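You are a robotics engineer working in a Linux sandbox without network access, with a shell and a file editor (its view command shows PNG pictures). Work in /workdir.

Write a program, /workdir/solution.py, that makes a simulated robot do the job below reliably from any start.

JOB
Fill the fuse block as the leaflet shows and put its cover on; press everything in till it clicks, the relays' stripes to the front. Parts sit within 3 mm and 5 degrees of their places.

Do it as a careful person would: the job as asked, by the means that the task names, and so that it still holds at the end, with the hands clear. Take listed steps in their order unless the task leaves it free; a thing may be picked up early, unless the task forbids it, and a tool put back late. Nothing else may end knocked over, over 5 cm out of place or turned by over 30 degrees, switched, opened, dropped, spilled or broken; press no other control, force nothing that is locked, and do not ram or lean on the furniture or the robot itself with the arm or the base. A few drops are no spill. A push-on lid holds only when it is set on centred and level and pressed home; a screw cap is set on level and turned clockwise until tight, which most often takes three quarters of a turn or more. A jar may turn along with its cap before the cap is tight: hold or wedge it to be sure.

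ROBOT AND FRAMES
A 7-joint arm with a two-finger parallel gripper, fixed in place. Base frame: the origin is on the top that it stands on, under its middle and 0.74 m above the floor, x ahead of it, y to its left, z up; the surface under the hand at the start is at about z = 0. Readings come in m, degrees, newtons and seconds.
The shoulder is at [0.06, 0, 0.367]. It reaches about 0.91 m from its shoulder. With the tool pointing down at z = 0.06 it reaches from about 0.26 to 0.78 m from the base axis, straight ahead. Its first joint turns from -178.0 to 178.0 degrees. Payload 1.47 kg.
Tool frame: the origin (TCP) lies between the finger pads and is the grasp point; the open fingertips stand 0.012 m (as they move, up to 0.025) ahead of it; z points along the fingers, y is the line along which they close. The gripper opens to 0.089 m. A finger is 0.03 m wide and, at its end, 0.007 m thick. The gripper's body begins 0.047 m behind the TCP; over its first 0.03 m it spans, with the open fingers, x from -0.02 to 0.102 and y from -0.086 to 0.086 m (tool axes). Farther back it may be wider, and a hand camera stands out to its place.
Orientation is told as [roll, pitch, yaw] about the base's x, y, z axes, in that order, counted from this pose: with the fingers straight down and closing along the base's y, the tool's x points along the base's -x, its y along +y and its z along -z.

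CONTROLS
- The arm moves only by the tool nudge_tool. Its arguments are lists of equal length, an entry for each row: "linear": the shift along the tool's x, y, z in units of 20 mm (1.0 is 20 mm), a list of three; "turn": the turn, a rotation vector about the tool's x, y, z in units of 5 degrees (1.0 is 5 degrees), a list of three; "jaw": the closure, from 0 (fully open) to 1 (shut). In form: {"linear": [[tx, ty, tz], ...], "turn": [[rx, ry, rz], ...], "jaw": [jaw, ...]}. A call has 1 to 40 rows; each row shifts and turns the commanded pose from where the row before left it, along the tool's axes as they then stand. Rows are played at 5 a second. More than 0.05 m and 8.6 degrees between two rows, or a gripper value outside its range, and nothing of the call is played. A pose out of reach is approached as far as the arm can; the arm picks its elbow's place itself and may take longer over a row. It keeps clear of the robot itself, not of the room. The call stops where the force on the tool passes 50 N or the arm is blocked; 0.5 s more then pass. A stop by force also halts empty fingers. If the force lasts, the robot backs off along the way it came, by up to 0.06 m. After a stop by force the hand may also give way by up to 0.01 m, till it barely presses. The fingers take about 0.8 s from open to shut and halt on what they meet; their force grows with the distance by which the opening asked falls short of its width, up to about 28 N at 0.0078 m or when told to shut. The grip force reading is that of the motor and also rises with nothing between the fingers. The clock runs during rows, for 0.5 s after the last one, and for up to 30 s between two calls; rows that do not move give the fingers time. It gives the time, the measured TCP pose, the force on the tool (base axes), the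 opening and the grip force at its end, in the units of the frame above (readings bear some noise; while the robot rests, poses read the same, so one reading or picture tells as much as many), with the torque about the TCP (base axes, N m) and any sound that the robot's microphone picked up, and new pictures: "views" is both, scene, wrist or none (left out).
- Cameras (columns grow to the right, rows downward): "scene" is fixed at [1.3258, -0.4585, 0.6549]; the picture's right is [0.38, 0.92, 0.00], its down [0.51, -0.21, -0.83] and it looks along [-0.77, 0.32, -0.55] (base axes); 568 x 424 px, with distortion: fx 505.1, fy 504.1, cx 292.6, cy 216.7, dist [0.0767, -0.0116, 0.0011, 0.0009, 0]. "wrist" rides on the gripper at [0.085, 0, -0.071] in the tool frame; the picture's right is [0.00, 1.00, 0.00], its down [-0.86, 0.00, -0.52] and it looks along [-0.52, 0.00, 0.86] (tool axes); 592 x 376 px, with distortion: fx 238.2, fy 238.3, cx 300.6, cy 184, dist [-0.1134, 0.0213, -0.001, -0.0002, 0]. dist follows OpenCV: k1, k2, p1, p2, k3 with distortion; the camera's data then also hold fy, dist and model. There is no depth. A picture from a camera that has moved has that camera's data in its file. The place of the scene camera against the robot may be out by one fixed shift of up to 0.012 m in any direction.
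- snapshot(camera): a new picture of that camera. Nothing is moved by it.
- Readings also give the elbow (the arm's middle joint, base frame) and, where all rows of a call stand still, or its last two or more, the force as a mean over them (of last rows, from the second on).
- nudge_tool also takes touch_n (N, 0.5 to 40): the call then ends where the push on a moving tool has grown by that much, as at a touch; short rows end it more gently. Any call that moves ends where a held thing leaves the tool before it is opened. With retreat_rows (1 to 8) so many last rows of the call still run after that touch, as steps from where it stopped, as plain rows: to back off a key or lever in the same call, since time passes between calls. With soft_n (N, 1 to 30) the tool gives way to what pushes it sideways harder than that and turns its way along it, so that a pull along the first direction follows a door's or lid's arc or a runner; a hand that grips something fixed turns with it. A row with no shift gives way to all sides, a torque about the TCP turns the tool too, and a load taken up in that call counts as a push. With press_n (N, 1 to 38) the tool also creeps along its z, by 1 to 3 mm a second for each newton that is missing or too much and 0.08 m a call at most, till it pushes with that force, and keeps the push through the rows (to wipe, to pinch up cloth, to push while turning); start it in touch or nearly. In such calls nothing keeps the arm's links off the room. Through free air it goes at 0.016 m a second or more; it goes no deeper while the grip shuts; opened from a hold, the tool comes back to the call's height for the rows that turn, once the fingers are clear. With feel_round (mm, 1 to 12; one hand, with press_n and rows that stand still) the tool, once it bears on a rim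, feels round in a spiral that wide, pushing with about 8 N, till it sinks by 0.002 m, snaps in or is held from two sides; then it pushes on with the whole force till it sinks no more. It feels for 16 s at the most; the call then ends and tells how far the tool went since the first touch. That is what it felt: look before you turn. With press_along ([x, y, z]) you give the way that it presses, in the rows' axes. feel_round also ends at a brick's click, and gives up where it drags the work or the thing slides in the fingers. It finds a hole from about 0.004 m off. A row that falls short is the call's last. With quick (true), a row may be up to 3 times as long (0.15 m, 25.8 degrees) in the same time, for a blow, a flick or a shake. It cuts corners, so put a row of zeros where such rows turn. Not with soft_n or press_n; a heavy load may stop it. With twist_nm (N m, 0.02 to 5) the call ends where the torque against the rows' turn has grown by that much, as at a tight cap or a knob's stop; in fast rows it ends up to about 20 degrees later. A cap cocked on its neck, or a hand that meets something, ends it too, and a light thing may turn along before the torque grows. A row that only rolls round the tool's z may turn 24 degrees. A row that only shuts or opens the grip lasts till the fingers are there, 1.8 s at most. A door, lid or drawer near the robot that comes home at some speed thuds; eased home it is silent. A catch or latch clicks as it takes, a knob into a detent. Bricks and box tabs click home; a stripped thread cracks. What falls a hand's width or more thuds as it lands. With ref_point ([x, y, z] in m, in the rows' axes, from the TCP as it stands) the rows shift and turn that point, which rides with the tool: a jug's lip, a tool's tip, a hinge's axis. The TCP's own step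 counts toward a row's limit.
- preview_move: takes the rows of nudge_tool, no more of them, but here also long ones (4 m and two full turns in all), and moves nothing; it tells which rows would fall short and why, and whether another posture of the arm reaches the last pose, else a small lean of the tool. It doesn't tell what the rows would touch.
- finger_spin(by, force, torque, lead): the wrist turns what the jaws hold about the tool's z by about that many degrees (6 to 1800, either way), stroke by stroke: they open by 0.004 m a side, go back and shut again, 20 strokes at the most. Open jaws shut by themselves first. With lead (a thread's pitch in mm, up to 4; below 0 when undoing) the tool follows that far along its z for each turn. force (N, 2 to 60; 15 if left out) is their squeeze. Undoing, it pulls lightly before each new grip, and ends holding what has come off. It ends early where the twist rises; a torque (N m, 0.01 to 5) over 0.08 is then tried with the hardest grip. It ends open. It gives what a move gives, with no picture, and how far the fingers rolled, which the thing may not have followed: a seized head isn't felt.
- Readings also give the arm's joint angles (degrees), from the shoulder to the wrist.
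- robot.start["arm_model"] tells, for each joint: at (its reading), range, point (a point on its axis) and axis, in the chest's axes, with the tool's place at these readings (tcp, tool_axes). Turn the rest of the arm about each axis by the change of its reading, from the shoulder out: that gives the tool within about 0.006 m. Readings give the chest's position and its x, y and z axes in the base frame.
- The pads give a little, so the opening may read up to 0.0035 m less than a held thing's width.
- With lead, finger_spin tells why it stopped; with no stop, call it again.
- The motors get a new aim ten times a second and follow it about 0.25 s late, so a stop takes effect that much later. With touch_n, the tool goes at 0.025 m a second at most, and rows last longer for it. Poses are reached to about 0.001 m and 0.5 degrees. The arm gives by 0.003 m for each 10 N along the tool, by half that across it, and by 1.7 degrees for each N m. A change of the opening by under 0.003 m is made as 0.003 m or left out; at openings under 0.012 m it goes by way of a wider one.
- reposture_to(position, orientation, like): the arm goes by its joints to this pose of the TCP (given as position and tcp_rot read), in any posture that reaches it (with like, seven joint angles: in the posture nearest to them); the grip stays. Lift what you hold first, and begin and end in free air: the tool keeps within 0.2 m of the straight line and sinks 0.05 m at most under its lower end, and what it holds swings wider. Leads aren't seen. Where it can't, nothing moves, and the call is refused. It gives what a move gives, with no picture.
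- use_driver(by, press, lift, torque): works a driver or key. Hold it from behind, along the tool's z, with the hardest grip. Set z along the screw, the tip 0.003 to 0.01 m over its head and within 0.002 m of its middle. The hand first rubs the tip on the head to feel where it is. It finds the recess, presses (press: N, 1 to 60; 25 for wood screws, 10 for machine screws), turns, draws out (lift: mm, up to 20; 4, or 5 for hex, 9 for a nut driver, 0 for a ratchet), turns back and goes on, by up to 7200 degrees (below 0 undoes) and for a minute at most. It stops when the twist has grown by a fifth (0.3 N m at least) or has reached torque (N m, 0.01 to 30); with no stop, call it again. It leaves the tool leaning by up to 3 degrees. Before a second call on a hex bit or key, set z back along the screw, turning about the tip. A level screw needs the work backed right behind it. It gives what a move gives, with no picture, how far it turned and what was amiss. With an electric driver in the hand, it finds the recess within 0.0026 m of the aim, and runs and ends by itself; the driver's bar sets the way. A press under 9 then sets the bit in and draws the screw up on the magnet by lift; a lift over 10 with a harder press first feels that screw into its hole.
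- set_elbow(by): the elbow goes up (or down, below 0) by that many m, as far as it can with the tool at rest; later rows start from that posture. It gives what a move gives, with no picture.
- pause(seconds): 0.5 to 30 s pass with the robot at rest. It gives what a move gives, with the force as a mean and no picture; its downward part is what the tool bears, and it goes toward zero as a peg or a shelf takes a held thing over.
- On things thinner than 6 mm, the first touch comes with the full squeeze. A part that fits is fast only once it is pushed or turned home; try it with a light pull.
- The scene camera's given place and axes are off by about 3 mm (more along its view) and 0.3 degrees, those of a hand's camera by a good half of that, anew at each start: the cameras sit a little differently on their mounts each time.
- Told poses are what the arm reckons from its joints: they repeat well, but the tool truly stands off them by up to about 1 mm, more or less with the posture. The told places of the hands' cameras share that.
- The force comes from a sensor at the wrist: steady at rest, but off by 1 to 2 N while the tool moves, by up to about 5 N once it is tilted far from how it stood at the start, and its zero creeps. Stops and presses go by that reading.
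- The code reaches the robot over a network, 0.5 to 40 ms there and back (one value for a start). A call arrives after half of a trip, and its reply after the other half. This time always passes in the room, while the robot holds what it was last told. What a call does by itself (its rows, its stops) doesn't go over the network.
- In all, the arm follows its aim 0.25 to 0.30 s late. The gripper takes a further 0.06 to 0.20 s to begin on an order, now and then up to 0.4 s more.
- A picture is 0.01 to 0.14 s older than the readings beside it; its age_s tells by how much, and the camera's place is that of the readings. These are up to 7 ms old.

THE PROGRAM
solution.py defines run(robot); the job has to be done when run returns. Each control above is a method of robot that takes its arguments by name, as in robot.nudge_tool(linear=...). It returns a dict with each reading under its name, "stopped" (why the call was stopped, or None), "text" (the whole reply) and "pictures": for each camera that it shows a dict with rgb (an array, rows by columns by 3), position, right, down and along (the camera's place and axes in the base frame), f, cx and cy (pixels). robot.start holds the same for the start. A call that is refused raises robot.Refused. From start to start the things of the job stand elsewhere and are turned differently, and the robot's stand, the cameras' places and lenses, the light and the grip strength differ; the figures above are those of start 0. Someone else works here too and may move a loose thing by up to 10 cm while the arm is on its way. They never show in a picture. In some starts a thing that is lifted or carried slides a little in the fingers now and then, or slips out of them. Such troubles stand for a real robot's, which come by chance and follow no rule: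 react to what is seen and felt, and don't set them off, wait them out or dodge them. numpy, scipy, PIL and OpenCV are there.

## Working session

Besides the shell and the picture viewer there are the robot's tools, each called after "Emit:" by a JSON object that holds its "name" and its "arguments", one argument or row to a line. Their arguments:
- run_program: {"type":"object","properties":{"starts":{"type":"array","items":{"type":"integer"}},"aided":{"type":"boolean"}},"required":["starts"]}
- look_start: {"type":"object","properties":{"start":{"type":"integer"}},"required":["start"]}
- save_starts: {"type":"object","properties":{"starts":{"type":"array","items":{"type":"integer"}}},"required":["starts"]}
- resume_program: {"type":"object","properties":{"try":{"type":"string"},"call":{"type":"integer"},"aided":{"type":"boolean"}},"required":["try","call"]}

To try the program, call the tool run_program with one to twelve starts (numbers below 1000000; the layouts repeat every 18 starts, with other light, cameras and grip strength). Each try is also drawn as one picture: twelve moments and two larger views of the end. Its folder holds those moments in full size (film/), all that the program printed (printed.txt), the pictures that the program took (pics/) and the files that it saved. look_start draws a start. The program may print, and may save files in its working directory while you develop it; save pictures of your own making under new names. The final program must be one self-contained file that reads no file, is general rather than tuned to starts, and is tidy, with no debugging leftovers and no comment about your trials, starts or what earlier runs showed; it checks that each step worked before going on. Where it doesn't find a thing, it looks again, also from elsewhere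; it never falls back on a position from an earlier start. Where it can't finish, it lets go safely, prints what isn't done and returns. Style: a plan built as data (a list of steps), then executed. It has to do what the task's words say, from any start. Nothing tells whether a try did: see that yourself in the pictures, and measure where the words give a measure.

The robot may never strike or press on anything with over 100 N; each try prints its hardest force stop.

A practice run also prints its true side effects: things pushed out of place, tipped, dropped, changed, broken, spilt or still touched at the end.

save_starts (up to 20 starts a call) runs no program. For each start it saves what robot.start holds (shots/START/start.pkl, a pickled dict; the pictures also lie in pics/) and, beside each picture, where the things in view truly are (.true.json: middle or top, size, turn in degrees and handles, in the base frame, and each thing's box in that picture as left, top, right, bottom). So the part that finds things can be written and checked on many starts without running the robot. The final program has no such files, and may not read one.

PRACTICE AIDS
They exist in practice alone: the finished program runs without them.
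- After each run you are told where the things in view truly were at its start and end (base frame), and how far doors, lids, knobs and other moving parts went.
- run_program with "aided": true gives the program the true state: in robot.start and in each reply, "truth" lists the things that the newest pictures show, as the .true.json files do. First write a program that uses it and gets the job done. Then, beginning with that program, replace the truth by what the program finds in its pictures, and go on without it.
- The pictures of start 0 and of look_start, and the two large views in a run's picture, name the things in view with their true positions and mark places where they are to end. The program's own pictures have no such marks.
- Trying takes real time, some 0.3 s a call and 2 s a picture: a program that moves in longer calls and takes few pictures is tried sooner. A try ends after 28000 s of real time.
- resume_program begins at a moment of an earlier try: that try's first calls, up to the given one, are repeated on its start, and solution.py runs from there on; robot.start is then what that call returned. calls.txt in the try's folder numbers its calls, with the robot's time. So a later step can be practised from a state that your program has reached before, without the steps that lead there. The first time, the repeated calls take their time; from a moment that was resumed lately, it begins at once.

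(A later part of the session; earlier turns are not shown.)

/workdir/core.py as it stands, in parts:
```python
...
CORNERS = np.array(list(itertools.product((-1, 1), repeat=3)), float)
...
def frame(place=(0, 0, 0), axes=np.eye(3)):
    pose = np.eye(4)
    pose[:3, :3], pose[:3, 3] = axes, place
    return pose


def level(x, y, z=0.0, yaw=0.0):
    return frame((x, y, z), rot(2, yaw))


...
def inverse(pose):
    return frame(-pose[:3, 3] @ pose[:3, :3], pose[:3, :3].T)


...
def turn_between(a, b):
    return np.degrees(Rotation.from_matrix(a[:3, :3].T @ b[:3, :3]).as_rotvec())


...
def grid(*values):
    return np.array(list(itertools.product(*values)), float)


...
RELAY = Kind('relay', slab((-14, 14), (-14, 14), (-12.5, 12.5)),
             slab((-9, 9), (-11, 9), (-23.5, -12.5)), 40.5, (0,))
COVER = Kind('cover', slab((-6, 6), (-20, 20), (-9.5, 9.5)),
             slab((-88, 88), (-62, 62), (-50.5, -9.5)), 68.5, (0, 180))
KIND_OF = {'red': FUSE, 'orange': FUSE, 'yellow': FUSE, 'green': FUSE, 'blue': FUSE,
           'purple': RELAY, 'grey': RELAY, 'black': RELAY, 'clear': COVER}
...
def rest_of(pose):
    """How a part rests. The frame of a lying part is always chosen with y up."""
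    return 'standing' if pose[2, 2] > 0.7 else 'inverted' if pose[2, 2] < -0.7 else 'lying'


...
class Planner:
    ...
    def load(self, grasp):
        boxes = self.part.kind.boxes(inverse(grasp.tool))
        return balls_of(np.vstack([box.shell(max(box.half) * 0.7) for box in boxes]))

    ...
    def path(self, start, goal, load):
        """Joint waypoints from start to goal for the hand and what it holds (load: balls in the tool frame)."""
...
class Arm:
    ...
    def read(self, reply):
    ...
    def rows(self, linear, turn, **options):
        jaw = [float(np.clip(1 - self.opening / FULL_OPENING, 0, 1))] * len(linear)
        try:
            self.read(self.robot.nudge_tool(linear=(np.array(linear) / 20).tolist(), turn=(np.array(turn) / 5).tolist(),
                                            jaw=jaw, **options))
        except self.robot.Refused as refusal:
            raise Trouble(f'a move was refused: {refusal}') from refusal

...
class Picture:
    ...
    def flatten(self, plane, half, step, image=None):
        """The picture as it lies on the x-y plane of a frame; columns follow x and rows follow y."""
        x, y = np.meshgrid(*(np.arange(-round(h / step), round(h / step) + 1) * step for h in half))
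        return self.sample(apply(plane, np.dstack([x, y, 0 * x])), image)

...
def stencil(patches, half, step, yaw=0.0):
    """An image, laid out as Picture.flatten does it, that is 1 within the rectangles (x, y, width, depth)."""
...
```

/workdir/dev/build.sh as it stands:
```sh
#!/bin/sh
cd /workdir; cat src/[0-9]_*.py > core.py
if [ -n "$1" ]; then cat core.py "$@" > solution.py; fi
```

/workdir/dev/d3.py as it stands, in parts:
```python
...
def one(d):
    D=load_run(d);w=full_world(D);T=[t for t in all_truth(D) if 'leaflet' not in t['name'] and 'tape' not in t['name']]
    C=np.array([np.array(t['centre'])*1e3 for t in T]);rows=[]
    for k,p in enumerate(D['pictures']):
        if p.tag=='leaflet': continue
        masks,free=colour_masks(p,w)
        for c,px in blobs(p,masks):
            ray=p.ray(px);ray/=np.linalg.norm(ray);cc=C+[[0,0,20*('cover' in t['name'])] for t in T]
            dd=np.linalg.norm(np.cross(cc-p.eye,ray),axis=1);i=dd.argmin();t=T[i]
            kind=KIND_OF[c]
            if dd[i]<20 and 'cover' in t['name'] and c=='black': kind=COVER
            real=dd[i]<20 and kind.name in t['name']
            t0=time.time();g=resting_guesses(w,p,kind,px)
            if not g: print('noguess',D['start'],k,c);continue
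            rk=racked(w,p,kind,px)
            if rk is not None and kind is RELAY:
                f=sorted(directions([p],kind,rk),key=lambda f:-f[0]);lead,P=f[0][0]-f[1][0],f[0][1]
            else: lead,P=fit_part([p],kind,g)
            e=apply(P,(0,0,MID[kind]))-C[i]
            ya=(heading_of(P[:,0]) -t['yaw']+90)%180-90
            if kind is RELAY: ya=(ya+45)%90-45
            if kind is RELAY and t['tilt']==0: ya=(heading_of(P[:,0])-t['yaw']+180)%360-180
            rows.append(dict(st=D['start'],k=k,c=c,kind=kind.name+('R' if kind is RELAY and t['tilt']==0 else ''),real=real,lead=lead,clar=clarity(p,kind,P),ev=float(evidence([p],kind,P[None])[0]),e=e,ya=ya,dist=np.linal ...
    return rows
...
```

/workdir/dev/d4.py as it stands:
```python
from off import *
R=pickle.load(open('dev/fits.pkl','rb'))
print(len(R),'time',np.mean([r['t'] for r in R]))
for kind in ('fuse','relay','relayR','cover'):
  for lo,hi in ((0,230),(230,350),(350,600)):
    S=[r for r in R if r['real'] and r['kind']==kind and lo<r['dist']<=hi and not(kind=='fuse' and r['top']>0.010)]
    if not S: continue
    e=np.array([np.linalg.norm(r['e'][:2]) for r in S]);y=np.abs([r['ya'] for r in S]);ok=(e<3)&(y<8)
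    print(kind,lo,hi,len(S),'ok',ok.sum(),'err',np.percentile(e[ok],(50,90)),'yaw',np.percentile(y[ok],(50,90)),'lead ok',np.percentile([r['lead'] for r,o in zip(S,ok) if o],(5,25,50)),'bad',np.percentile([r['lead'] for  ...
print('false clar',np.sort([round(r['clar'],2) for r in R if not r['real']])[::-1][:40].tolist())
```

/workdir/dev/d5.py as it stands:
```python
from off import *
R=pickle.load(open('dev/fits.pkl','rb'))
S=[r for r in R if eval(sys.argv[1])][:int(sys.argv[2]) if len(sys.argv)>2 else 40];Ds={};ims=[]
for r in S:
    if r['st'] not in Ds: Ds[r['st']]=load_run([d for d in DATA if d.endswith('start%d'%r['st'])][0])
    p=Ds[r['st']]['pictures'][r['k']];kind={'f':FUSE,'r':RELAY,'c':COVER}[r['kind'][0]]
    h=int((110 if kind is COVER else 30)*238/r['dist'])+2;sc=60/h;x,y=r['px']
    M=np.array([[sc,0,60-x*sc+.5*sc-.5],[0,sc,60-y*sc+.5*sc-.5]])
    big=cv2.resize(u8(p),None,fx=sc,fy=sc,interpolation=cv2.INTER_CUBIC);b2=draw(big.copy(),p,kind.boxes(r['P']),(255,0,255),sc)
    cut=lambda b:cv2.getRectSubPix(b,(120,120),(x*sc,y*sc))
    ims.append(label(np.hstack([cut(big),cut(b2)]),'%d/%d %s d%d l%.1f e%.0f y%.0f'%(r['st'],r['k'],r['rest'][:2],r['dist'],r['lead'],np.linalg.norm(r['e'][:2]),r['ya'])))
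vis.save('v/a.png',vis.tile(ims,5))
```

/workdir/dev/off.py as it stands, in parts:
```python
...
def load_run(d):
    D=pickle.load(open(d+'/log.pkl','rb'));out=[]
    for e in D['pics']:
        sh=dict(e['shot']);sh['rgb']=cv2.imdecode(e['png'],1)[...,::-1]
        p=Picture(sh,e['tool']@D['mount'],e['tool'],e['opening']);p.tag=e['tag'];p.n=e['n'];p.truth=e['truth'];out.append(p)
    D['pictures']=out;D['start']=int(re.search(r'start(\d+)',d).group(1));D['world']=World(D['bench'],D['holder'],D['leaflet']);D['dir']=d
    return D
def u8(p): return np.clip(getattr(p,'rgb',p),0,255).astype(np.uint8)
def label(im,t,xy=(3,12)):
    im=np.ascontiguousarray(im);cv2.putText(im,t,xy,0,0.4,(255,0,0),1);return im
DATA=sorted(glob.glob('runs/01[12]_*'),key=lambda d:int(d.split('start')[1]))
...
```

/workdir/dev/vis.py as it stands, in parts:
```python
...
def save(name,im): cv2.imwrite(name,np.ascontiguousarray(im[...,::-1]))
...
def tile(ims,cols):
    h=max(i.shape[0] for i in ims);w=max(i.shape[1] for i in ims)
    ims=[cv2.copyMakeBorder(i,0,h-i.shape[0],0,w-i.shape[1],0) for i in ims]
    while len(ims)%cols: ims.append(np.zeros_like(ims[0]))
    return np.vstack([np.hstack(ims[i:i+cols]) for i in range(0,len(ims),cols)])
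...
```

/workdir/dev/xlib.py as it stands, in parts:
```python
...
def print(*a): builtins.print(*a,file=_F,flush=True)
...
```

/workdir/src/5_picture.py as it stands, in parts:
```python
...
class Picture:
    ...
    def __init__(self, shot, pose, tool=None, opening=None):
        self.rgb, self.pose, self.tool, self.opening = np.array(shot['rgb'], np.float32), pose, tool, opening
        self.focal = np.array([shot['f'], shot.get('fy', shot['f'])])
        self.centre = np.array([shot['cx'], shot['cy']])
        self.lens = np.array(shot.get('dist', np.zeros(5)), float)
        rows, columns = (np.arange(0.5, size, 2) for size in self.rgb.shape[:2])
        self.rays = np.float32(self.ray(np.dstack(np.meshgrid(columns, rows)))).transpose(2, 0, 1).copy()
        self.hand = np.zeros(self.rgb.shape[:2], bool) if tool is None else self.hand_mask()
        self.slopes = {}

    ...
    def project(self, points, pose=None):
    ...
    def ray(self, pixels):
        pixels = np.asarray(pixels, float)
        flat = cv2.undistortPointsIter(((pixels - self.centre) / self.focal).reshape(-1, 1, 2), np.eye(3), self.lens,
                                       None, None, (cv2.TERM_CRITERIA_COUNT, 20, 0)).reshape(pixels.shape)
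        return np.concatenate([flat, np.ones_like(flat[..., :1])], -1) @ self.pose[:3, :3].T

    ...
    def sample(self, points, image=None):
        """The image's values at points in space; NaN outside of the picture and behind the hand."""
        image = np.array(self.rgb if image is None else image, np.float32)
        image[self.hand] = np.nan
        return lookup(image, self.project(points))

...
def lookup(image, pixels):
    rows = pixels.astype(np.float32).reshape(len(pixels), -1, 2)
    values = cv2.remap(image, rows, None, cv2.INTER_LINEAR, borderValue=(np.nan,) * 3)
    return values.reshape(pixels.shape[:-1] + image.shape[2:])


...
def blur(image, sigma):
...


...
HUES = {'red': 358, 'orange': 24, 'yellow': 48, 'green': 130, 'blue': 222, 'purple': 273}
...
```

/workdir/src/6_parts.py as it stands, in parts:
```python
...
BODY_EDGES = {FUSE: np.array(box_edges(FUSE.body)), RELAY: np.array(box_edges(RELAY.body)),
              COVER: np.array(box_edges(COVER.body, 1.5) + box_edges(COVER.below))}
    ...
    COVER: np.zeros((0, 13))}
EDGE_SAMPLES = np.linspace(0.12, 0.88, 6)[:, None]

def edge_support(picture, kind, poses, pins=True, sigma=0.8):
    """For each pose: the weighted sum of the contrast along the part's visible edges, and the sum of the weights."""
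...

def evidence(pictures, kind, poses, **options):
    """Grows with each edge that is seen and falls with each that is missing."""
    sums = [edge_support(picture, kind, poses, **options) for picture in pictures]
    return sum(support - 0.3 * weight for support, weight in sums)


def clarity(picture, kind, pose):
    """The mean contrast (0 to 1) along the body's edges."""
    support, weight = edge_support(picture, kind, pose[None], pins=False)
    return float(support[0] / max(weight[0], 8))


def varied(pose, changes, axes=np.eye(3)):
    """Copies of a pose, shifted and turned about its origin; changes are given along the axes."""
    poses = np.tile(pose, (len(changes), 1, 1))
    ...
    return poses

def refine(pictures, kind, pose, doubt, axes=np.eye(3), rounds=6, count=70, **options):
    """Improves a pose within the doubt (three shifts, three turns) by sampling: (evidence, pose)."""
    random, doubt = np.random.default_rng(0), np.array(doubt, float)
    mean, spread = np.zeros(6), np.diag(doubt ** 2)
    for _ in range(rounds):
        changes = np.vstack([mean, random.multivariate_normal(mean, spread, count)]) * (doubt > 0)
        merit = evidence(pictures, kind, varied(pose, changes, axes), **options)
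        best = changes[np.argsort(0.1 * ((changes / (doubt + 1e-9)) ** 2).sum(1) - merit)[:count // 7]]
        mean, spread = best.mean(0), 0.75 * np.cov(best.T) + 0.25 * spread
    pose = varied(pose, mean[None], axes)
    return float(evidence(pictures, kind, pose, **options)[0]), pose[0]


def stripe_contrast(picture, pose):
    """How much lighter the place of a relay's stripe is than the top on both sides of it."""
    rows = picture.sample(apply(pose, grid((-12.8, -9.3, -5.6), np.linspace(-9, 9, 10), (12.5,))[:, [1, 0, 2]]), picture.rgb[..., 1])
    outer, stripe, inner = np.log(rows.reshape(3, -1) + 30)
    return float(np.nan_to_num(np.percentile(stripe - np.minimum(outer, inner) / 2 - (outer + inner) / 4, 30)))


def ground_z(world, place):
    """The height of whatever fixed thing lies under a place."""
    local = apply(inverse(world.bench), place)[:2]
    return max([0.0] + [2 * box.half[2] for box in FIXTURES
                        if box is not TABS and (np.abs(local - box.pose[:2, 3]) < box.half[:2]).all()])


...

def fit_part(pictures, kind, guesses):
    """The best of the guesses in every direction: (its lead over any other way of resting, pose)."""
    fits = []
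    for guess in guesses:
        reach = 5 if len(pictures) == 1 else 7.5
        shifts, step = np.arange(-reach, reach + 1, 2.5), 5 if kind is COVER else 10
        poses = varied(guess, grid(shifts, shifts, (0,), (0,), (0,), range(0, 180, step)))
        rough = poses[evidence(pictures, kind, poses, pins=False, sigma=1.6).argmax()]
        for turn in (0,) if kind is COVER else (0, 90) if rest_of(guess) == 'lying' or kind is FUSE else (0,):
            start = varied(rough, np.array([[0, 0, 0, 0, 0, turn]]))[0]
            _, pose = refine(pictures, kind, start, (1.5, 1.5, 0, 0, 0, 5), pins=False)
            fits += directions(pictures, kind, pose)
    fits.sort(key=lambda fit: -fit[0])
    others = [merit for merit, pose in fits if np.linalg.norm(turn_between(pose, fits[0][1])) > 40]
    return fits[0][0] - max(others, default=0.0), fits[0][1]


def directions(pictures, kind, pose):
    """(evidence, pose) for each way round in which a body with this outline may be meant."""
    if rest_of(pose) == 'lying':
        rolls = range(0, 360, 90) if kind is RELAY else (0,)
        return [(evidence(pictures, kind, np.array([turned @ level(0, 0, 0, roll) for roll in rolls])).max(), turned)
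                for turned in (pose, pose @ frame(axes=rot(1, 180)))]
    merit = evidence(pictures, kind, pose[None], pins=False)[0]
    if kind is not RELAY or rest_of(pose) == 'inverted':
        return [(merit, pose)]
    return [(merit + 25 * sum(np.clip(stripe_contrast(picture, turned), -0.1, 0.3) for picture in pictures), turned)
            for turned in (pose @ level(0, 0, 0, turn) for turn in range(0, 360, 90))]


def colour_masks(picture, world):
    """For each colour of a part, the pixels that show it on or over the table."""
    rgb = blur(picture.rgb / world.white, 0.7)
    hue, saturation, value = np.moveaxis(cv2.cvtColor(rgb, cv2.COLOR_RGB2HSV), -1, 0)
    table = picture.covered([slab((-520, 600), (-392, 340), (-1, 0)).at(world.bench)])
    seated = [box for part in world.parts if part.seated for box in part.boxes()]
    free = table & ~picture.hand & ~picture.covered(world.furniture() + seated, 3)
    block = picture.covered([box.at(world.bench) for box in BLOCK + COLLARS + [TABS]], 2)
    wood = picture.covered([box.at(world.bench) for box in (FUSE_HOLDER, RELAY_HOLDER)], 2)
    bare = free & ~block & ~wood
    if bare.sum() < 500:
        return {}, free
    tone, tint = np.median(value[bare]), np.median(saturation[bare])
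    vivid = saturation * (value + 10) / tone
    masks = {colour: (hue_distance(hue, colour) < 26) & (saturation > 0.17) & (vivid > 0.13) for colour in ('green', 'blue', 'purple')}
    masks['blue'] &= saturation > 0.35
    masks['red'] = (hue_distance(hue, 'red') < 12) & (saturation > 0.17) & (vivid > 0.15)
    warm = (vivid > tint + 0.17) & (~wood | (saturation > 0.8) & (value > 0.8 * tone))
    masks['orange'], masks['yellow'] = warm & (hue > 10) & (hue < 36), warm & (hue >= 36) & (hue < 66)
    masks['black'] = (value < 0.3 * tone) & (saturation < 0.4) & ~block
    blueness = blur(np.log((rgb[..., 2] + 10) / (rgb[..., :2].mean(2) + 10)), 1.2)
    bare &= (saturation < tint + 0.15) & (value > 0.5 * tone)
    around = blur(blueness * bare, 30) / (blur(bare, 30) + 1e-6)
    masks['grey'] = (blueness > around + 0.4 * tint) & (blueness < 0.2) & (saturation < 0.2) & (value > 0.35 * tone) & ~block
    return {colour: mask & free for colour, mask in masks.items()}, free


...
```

View /workdir/v/a.png

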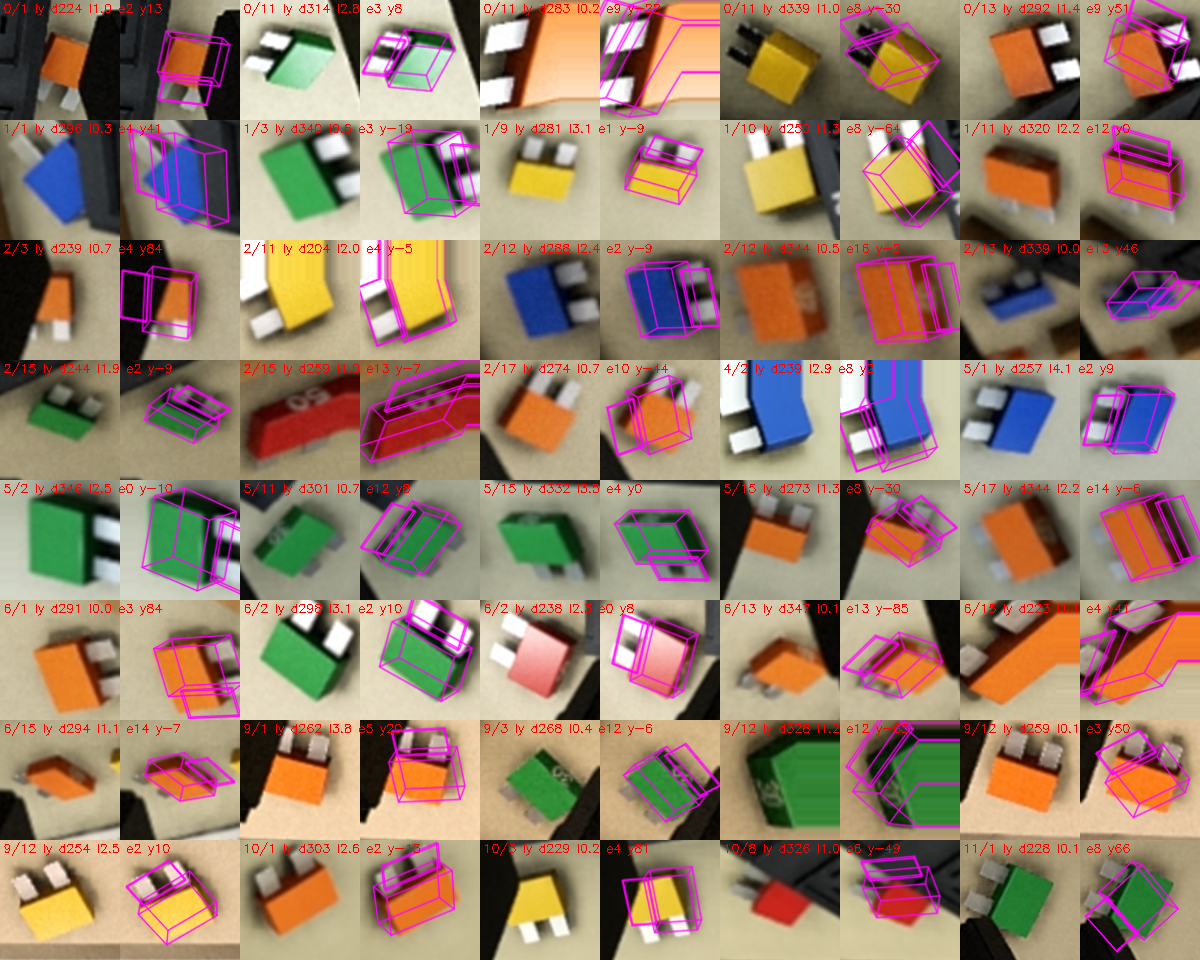

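```bash
cd /workdir && python3 - <<'E'
s=open('src/6_parts.py').read()
old=s[s.index("def evidence("):s.index("def clarity")]
new='''def colour_share(picture, colour, poses):
    """For each pose: the share of points just within the body's edges that show its colour."""
    kind = KIND_OF[colour]
    edges = BODY_EDGES[kind][:12]
    points = (edges[:, None, :3] + EDGE_SAMPLES * (edges[:, None, 3:6] - edges[:, None, :3])).reshape(-1, 3)
    points *= 1 - 1.0 / kind.half
    shares = lookup(picture.shares[colour], picture.project(points @ poses[:, :3, :3].transpose(0, 2, 1) + poses[:, None, :3, 3]))
    return np.nan_to_num(shares, nan=0.7).mean(1)


def evidence(pictures, colour, poses, **options):
    """Grows with each edge that is seen; falls with each that is missing, and where the colour is."""
    total = 0.0
    for picture in pictures:
        support, weight = edge_support(picture, KIND_OF[colour], poses, **options)
        total += support - 0.3 * weight
        if colour in picture.shares:
            total += COLOUR_WEIGHT * (colour_share(picture, colour, poses) - 1)
    return total


'''
s=s.replace(old,new)
s=s.replace("EDGE_SAMPLES = np","COLOUR_WEIGHT = 40\nEDGE_SAMPLES = np")
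s=s.replace("def refine(pictures, kind,","def refine(pictures, colour,").replace("evidence(pictures, kind,","evidence(pictures, colour,")
old=s[s.index("def fit_part("):s.index("def directions")]
new='''def fit_part(pictures, colour, guesses):
    """The best of the guesses in every direction: (its lead over any other way of resting, pose)."""
    fits, shifts = [], np.arange(-7.5, 8, 2.5)
    for guess in guesses:
        span = 90 if KIND_OF[colour] is RELAY and rest_of(guess) != 'lying' else 180
        for first in range(0, span, 45):
            poses = varied(guess, grid(shifts, shifts, (0,), (0,), (0,), np.arange(first, first + 45, 7.5)))
            rough = poses[evidence(pictures, colour, poses, pins=False, sigma=1.6).argmax()]
            _, pose = refine(pictures, colour, rough, (1.5, 1.5, 0, 0, 0, 5), pins=False, rounds=4)
            fits += directions(pictures, colour, pose)
    fits.sort(key=lambda fit: -fit[0])
    others = [merit for merit, pose in fits if np.linalg.norm(turn_between(pose, fits[0][1])) > 40]
    return fits[0][0] - max(others, default=0.0), fits[0][1]


'''
s=s.replace(old,new)
s=s.replace('''def directions(pictures, kind, pose):
    """(evidence, pose) for each way round in which a body with this outline may be meant."""
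''','''def directions(pictures, colour, pose):
    """(evidence, pose) for each way round in which a body with this outline may be meant."""
    kind = KIND_OF[colour]
''')
s=s.replace('''    return {colour: mask & free for colour, mask in masks.items()}, free''','''    picture.shares = {colour: np.where(picture.hand, np.float32('nan'), blur(masks[colour], 0.8)) for colour in list(HUES) + GREY}
    return {colour: mask & free for colour, mask in masks.items()}, free''')
s=s.replace("COLOUR_WEIGHT = 40","import os\nCOLOUR_WEIGHT = float(os.environ.get('CW',40));GREY=['grey']*int(os.environ.get('GREY',0))")
open('src/6_parts.py','w').write(s)
s=open('src/5_picture.py').read()
s=s.replace("self.slopes = {}","self.slopes, self.shares = {}, {}")
open('src/5_picture.py','w').write(s)
s=open('dev/d3.py').read()
s=s.replace("t0=time.time();g=","if kind is COVER: c='clear'\n            t0=time.time();g=").replace("directions([p],kind","directions([p],c").replace("fit_part([p],kind","fit_part([p],c").replace("evidence([p],kind","evidence([p],c")
s=s.replace("rows.append(dict(","vis_=np.isfinite(p.sample(C[i]+CORNERS*(18,18,4))).all();sl=np.degrees(np.arccos(-ray[2]))\n            rows.append(dict(vis=vis_,sl=sl,")
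s=s.replace("            real=","            if not (np.isfinite(p.sample(C[i]+CORNERS*(18,18,4))).all() and -ray[2]>0.7) and dd[i]<20: continue\n            real=")
open('dev/d3.py','w').write(s)
E
dev/build.sh; export OMP_NUM_THREADS=1 OPENBLAS_NUM_THREADS=1; for cw in 0 40; do CW=$cw python3 dev/d3.py; python3 dev/d4.py | cut -c1-150; done; CW=20 GREY=1 python3 dev/d3.py; python3 dev/d4.py | cut -c1-150
```

```text
860 time 0.05956132966418599
fuse 0 230 73 ok 73 err [0.7 1.5] yaw [0.9 2.1] lead ok [1.6 3.6 5.6] bad [0. 0. 0.] clar ok [0.64, 0.69, 0.75]
fuse 230 350 122 ok 120 err [0.8 1.7] yaw [1.3 4.1] lead ok [1.5 3.1 4.5] bad [4.  5.4 5.8] clar ok [0.65, 0.69, 0.74]
fuse 350 600 248 ok 221 err [1.1 2. ] yaw [1.9 6. ] lead ok [1.  2.7 3.8] bad [0.9 3.4 5.4] clar ok [0.66, 0.69, 0.74]
relay 0 230 27 ok 23 err [0.6 1.7] yaw [1.3 2.5] lead ok [0.7 2.8 3.8] bad [1.  1.8 2.1] clar ok [0.54, 0.56, 0.73]
relay 230 350 12 ok 5 err [0.7 1.1] yaw [1.8 3. ] lead ok [3.2 3.3 4.2] bad [0.9 5.4 5.5] clar ok [0.63, 0.65, 0.67]
relay 350 600 40 ok 19 err [1.2 2.2] yaw [2. 6.] lead ok [0.6 2.3 4. ] bad [1.  2.3 3. ] clar ok [0.56, 0.6, 0.65]
relayR 0 230 46 ok 44 err [0.6 1.1] yaw [0.2 0.2] lead ok [0.  0.  2.7] bad [0.  0.6 0.7] clar ok [0.58, 0.64, 0.75]
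relayR 230 350 51 ok 47 err [0.6 1.2] yaw [0.1 0.3] lead ok [0.  0.  1.2] bad [0.7 3.  3.1] clar ok [0.67, 0.71, 0.77]
relayR 350 600 29 ok 28 err [0.7 1.1] yaw [0.1 0.2] lead ok [0.  0.  1.9] bad [1.8 3.2 3.5] clar ok [0.69, 0.7, 0.75]
cover 230 350 29 ok 28 err [0.6 1.3] yaw [0.5 0.9] lead ok [ 0.2 17.8 28.8] bad [0.2 0.4 0.4] clar ok [0.6, 0.63, 0.68]
cover 350 600 3 ok 2 err [1.  1.4] yaw [0.4 0.7] lead ok [52.5 53.9 55.6] bad [4.3 7.8 8.6] clar ok [0.72, 0.73, 0.74]
false clar [0.69, 0.68, 0.62, 0.61, 0.61, 0.6, 0.6, 0.6, 0.59, 0.58, 0.57, 0.56, 0.55, 0.55, 0.55, 0.55, 0.54, 0.54, 0.53, 0.53, 0.53, 0.52, 0.52, 0.5
860 time 0.05175448212512704
fuse 0 230 71 ok 71 err [0.7 1.5] yaw [0.6 1.2] lead ok [1.4 3.7 5.7] bad [0. 0. 0.] clar ok [0.62, 0.68, 0.74]
fuse 230 350 124 ok 122 err [0.8 1.8] yaw [0.8 1.9] lead ok [1.6 3.2 5.4] bad [7.2 8.4 8.7] clar ok [0.64, 0.68, 0.73]
fuse 350 600 248 ok 227 err [1.1 2.2] yaw [1.  2.6] lead ok [1.4 3.1 4.6] bad [1.6 7.5 8.6] clar ok [0.64, 0.68, 0.73]
relay 0 230 26 ok 25 err [0.6 1.9] yaw [1.3 2.5] lead ok [0.8 2.8 3.8] bad [0.7 1.2 1.3] clar ok [0.54, 0.56, 0.72]
relay 230 350 13 ok 5 err [0.8 1.2] yaw [1.7 1.8] lead ok [3.6 4.2 4.9] bad [0.4 5.3 5.5] clar ok [0.63, 0.65, 0.67]
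relay 350 600 40 ok 23 err [1.2 2. ] yaw [2.2 3.9] lead ok [0.6 2.1 3.5] bad [0.7 2.1 2.9] clar ok [0.56, 0.61, 0.65]
relayR 0 230 46 ok 44 err [0.6 1.1] yaw [0.2 0.2] lead ok [0.  0.  2.7] bad [0.  0.6 0.7] clar ok [0.58, 0.64, 0.75]
relayR 230 350 51 ok 47 err [0.6 1.2] yaw [0.1 0.3] lead ok [0.  0.  1.2] bad [0.7 3.  3.1] clar ok [0.67, 0.71, 0.77]
relayR 350 600 29 ok 28 err [0.7 1.1] yaw [0.1 0.2] lead ok [0.  0.  1.9] bad [1.8 3.2 3.5] clar ok [0.69, 0.7, 0.75]
cover 230 350 29 ok 28 err [0.6 1.3] yaw [0.5 0.9] lead ok [ 0.2 17.8 28.8] bad [0.2 0.4 0.4] clar ok [0.6, 0.63, 0.68]
cover 350 600 3 ok 2 err [1.  1.4] yaw [0.4 0.7] lead ok [52.5 53.9 55.6] bad [4.3 7.8 8.6] clar ok [0.72, 0.73, 0.74]
false clar [0.69, 0.62, 0.61, 0.61, 0.6, 0.59, 0.59, 0.58, 0.57, 0.56, 0.55, 0.55, 0.55, 0.55, 0.54, 0.54, 0.53, 0.53, 0.53, 0.52, 0.52, 0.52, 0.52, 0
860 time 0.05642619548841964
fuse 0 230 71 ok 71 err [0.7 1.6] yaw [0.6 1.3] lead ok [1.5 3.8 5.8] bad [0. 0. 0.] clar ok [0.63, 0.69, 0.75]
fuse 230 350 124 ok 122 err [0.8 1.7] yaw [0.8 2.4] lead ok [1.7 3.5 5.5] bad [7.2 8.4 8.7] clar ok [0.64, 0.69, 0.74]
fuse 350 600 248 ok 228 err [1.  2.1] yaw [1.2 3.3] lead ok [1.5 3.2 4.6] bad [0.8 7.5 8.7] clar ok [0.65, 0.69, 0.73]
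relay 0 230 26 ok 24 err [0.6 1.7] yaw [1.  2.1] lead ok [1.7 3.4 6.2] bad [1.3 3.4 3.9] clar ok [0.53, 0.55, 0.72]
relay 230 350 13 ok 7 err [1.  1.3] yaw [0.5 2.5] lead ok [2.3 3.9 5.3] bad [0.4 2.  2.6] clar ok [0.59, 0.61, 0.66]
relay 350 600 40 ok 25 err [1.1 2. ] yaw [1.8 3.7] lead ok [0.1 2.1 5.3] bad [0.8 1.7 2. ] clar ok [0.56, 0.6, 0.65]
relayR 0 230 46 ok 44 err [0.6 1.1] yaw [0.2 0.2] lead ok [0.  0.  2.7] bad [0.  0.6 0.7] clar ok [0.58, 0.64, 0.75]
relayR 230 350 51 ok 47 err [0.6 1.2] yaw [0.1 0.3] lead ok [0.  0.  1.2] bad [0.7 3.  3.1] clar ok [0.67, 0.71, 0.77]
relayR 350 600 29 ok 28 err [0.7 1.1] yaw [0.1 0.2] lead ok [0.  0.  1.9] bad [1.8 3.2 3.5] clar ok [0.69, 0.7, 0.75]
cover 230 350 29 ok 28 err [0.6 1.3] yaw [0.5 0.9] lead ok [ 0.2 17.8 28.8] bad [0.2 0.4 0.4] clar ok [0.6, 0.63, 0.68]
cover 350 600 3 ok 2 err [1.  1.4] yaw [0.4 0.7] lead ok [52.5 53.9 55.6] bad [4.3 7.8 8.6] clar ok [0.72, 0.73, 0.74]
false clar [0.68, 0.63, 0.62, 0.61, 0.61, 0.6, 0.6, 0.6, 0.58, 0.58, 0.56, 0.56, 0.55, 0.55, 0.55, 0.55, 0.54, 0.54, 0.53, 0.53, 0.52, 0.52, 0.52, 0.5
```

```bash
cd /workdir && python3 dev/d5.py "r['real'] and r['dist']<260 and (r['kind']=='relay' or r['kind']=='relayR' and r['lead']<1.5 and r['k']>8 and r['st']<12)" 45
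```

```text
(no output)
```

View /workdir/v/a.png

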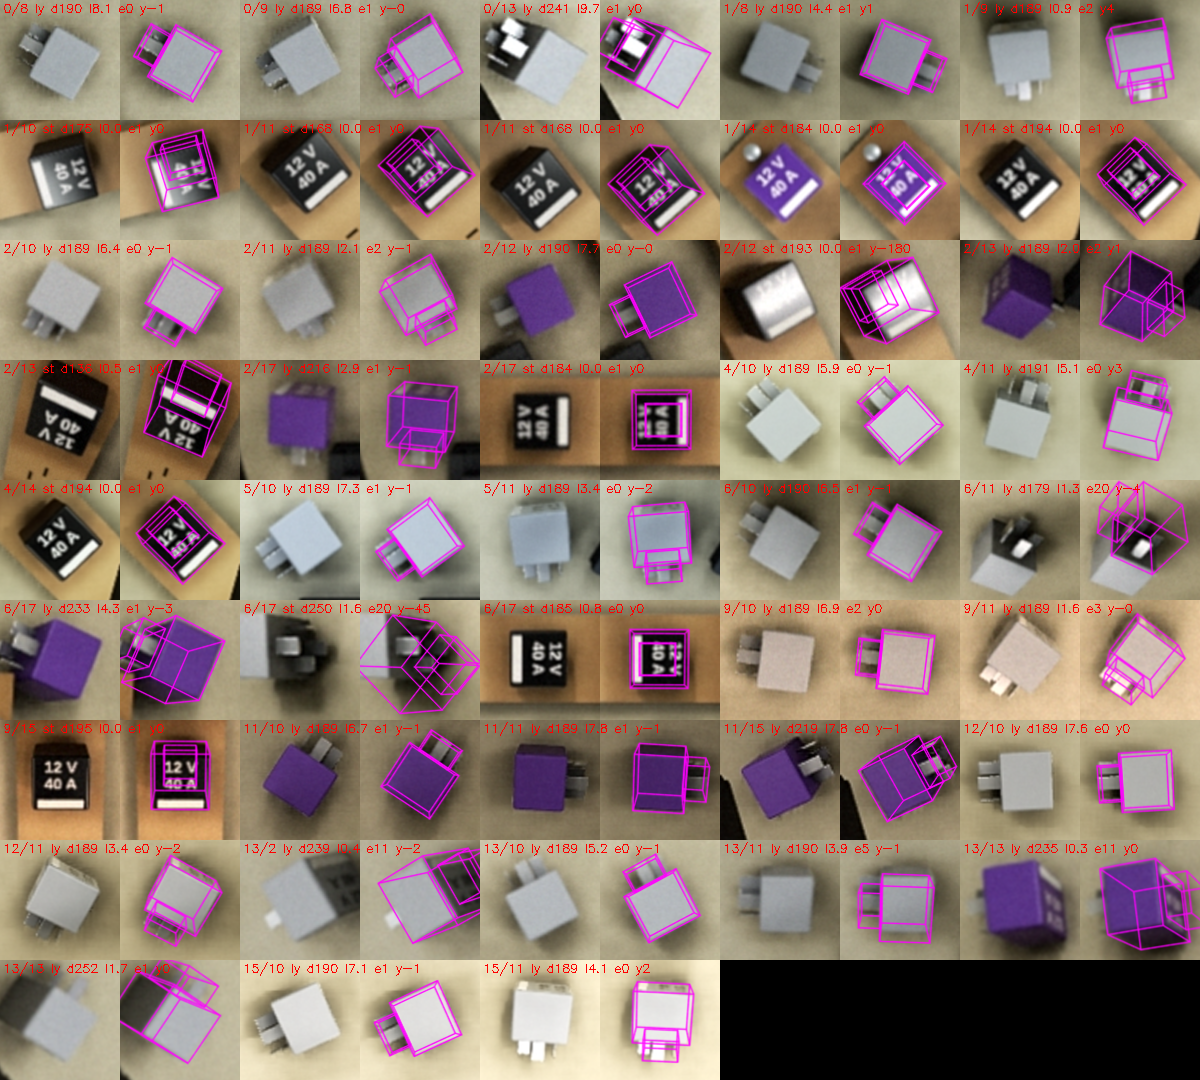

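```bash
cd /workdir && cat > dev/d6.py <<'E'
from off import *
R=pickle.load(open('dev/fits.pkl','rb'));ims=[];Ds={}
for c in ('grey','purple','black'):
    S=sorted([r for r in R if r['real'] and r['kind']=='relayR' and r['c']==c and (c!='grey' or abs((inverse(load_run([d for d in DATA if d.endswith('start%d'%r['st'])][0])['bench'])@r['P'])[1,3]-30)>10)],key=lambda r:r['dist'])[:20:2]
    for r in S:
        if r['st'] not in Ds: Ds[r['st']]=load_run([d for d in DATA if d.endswith('start%d'%r['st'])][0])
        D=Ds[r['st']];p=D['pictures'][r['k']];P=frame(r['P'][:3,3],D['bench'][:3,:3])
        ims.append(label(u8(np.nan_to_num(p.flatten(P@level(0,0,12.5),(18,18),0.3)))[::-1],'%d/%d %d'%(r['st'],r['k'],r['dist'])))
vis.save('v/a.png',vis.tile(ims,10))
E
python3 dev/d6.py
```

```text
(no output)
```

View /workdir/v/a.png

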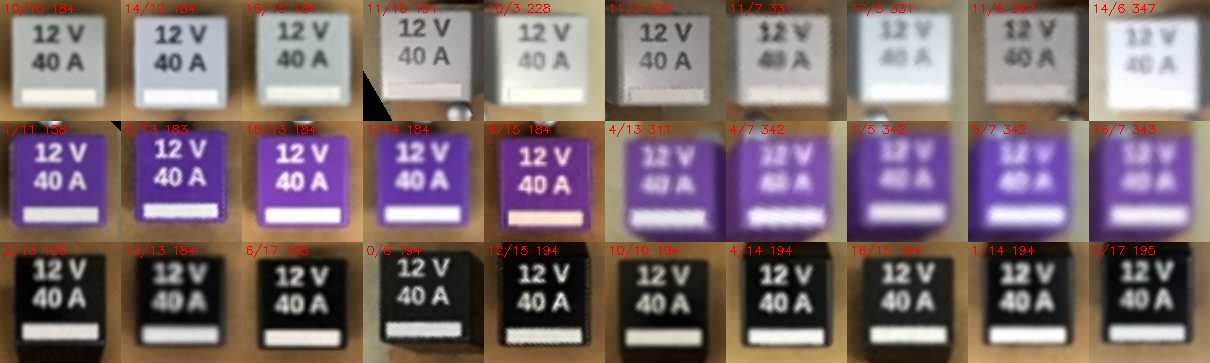

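```bash
cd /workdir && python3 - <<'E'
s=open('src/6_parts.py').read()
old=s[s.index("def stripe_contrast"):s.index("def ground_z")]
new='''def top_match(picture, colour, pose):
    """How well (up to 1) the picture shows a relay's stripe and lettering where the pose puts them."""
    step, half = 0.5, np.array([12.5, 13])
    seen = picture.flatten(pose @ level(0, 0, RELAY.half[2]), half + 1.5, step, picture.rgb[..., 1])
    if np.isnan(seen).any():
        return 0.0
    stripe = stencil([(0, -10.3, 22.4, 4.2)], half, step)
    lettering = stencil([(0, 8.1, 15, 5.6), (0, -0.6, 16, 5.6)], half, step)
    template = 0.6 * stripe - lettering if colour == 'grey' else stripe + 0.5 * lettering
    return float(cv2.matchTemplate(seen, blur(template, 1.5), cv2.TM_CCOEFF_NORMED).max())


'''
s=s.replace(old,new)
s=s.replace("25 * sum(np.clip(stripe_contrast(picture, turned), -0.1, 0.3) for picture in pictures)","20 * sum(max(top_match(picture, colour, turned) - 0.5, -0.1) for picture in pictures)")
s=s.replace("import os\nCOLOUR_WEIGHT = float(os.environ.get('CW',40));GREY=['grey']*int(os.environ.get('GREY',0))\n","")
s=s.replace("COLOUR_WEIGHT * (colour_share","(15 if colour == 'grey' else 35) * (colour_share").replace("list(HUES) + GREY","(*HUES, 'grey')")
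open('src/6_parts.py','w').write(s)
s=open('dev/d3.py').read()
s=s.replace("rows.append(dict(","rows.append(dict(tm=top_match(p,c,P) if kind is RELAY else 0,share=colour_share(p,c,P[None])[0] if c in p.shares else -1,")
open('dev/d3.py','w').write(s)
E
dev/build.sh; export OMP_NUM_THREADS=1 OPENBLAS_NUM_THREADS=1; python3 dev/d3.py; python3 dev/d4.py | cut -c1-150 | grep relay; python3 - <<'E'
import sys;sys.path.insert(0,'dev')
from off import *
np.set_printoptions(precision=2)
R=pickle.load(open('dev/fits.pkl','rb'))
for c in ('grey','purple','black'):
    S=[r for r in R if r['real'] and r['kind']=='relayR' and r['c']==c]
    print(c,'ok',np.percentile([r['tm'] for r in S if abs(r['ya'])<8],(0,5,25,50)),'bad',[(r['st'],r['k'],round(r['tm'],2)) for r in S if abs(r['ya'])>8])
for c in list(HUES)+['grey']:
    print(c,'share',np.percentile([r['share'] for r in R if r['real'] and r['c']==c and r['tilt']],(0,5,25,50)),'false',[(r['st'],round(float(r['share']),2),round(r['clar'],2)) for r in R if not r['real'] and r['c']==c and r['clar']>.5])
print([(r['st'],r['k'],r['rest'],round(r['clar'],2)) for r in R if not r['real'] and r['c']=='black'])
E
```

```text
relay 0 230 26 ok 23 err [0.6 1.7] yaw [1.1 2.1] lead ok [2.1 4.2 6.5] bad [1.6 3.3 3.9] clar ok [0.54, 0.57, 0.73]
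relay 230 350 12 ok 7 err [1.2 1.3] yaw [1.4 1.8] lead ok [2.6 4.4 5.4] bad [0.5 0.7 0.7] clar ok [0.59, 0.61, 0.66]
relay 350 600 41 ok 23 err [1.  1.9] yaw [1.7 3.1] lead ok [0.9 4.5 5.6] bad [0.8 2.5 8. ] clar ok [0.56, 0.59, 0.66]
relayR 0 230 46 ok 46 err [0.6 1.1] yaw [0.2 0.2] lead ok [0.  7.9 9.7] bad [0. 0. 0.] clar ok [0.58, 0.64, 0.74]
relayR 230 350 51 ok 51 err [0.6 1.1] yaw [0.2 0.3] lead ok [0.  0.  8.5] bad [0. 0. 0.] clar ok [0.66, 0.7, 0.77]
relayR 350 600 29 ok 29 err [0.7 1.1] yaw [0.1 0.2] lead ok [ 0.   8.4 10.6] bad [0. 0. 0.] clar ok [0.6, 0.69, 0.75]
grey ok [-0.25  0.19  0.31  0.37] bad []
purple ok [0.   0.   0.9  0.93] bad []
black ok [0.   0.87 0.9  0.92] bad []
red share [0.54 0.67 0.74 0.79] false []
orange share [0.66 0.83 0.9  0.94] false []
yellow share [0.47 0.76 0.9  0.94] false []
green share [0.48 0.66 0.79 0.84] false [(0, 0.86, 0.54), (0, 0.95, 0.59), (6, 0.77, 0.53), (13, 0.82, 0.53)]
blue share [0.61 0.71 0.77 0.84] false []
purple share [0.55 0.57 0.64 0.69] false []
grey share [0.52 0.54 0.63 0.74] false [(1, 0.54, 0.55), (1, 0.43, 0.68), (2, 0.51, 0.56), (2, 0.28, 0.52), (2, 0.25, 0.52), (4, 0.37, 0.58), (5, 0.41, 0.55), (5, 0.39, 0.53), (6, 0.46, 0.54), (6, 0.45, 0.61), (6, 0.43, 0.52), (9, 0.33, 0.61), (11, 0.29, 0.51), (11, 0.43, 0.66), (11, 0.67, 0.55), (11, 0.51, 0.56), (13, 0.51, 0.6), (16, 0.43, 0.58), (16, 0.36, 0.61)]
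[(0, 11, 'lying', 0.38), (1, 4, 'lying', 0.53), (1, 5, 'lying', 0.37), (1, 7, 'lying', 0.38), (1, 11, 'lying', 0.45), (5, 1, 'lying', 0.36), (5, 12, 'lying', 0.49), (5, 14, 'lying', 0.47), (5, 15, 'inverted', 0.33), (6, 2, 'lying', 0.4), (6, 6, 'lying', 0.4), (6, 7, 'lying', 0.48), (6, 11, 'lying', 0.39), (6, 16, 'lying', 0.41), (6, 16, 'lying', 0.39), (9, 0, 'lying', 0.44), (9, 3, 'lying', 0.42), (10, 9, 'lying', 0.42), (11, 13, 'lying', 0.45), (14, 0, 'lying', 0.42), (14, 7, 'lying', 0.39), (16, 10, 'lying', 0.3), (17, 3, 'lying', 0.22), (17, 4, 'lying', 0.35), (17, 6, 'lying', 0.4), (17, 10, 'lying', 0.32), (17, 11, 'lying', 0.22)]
```

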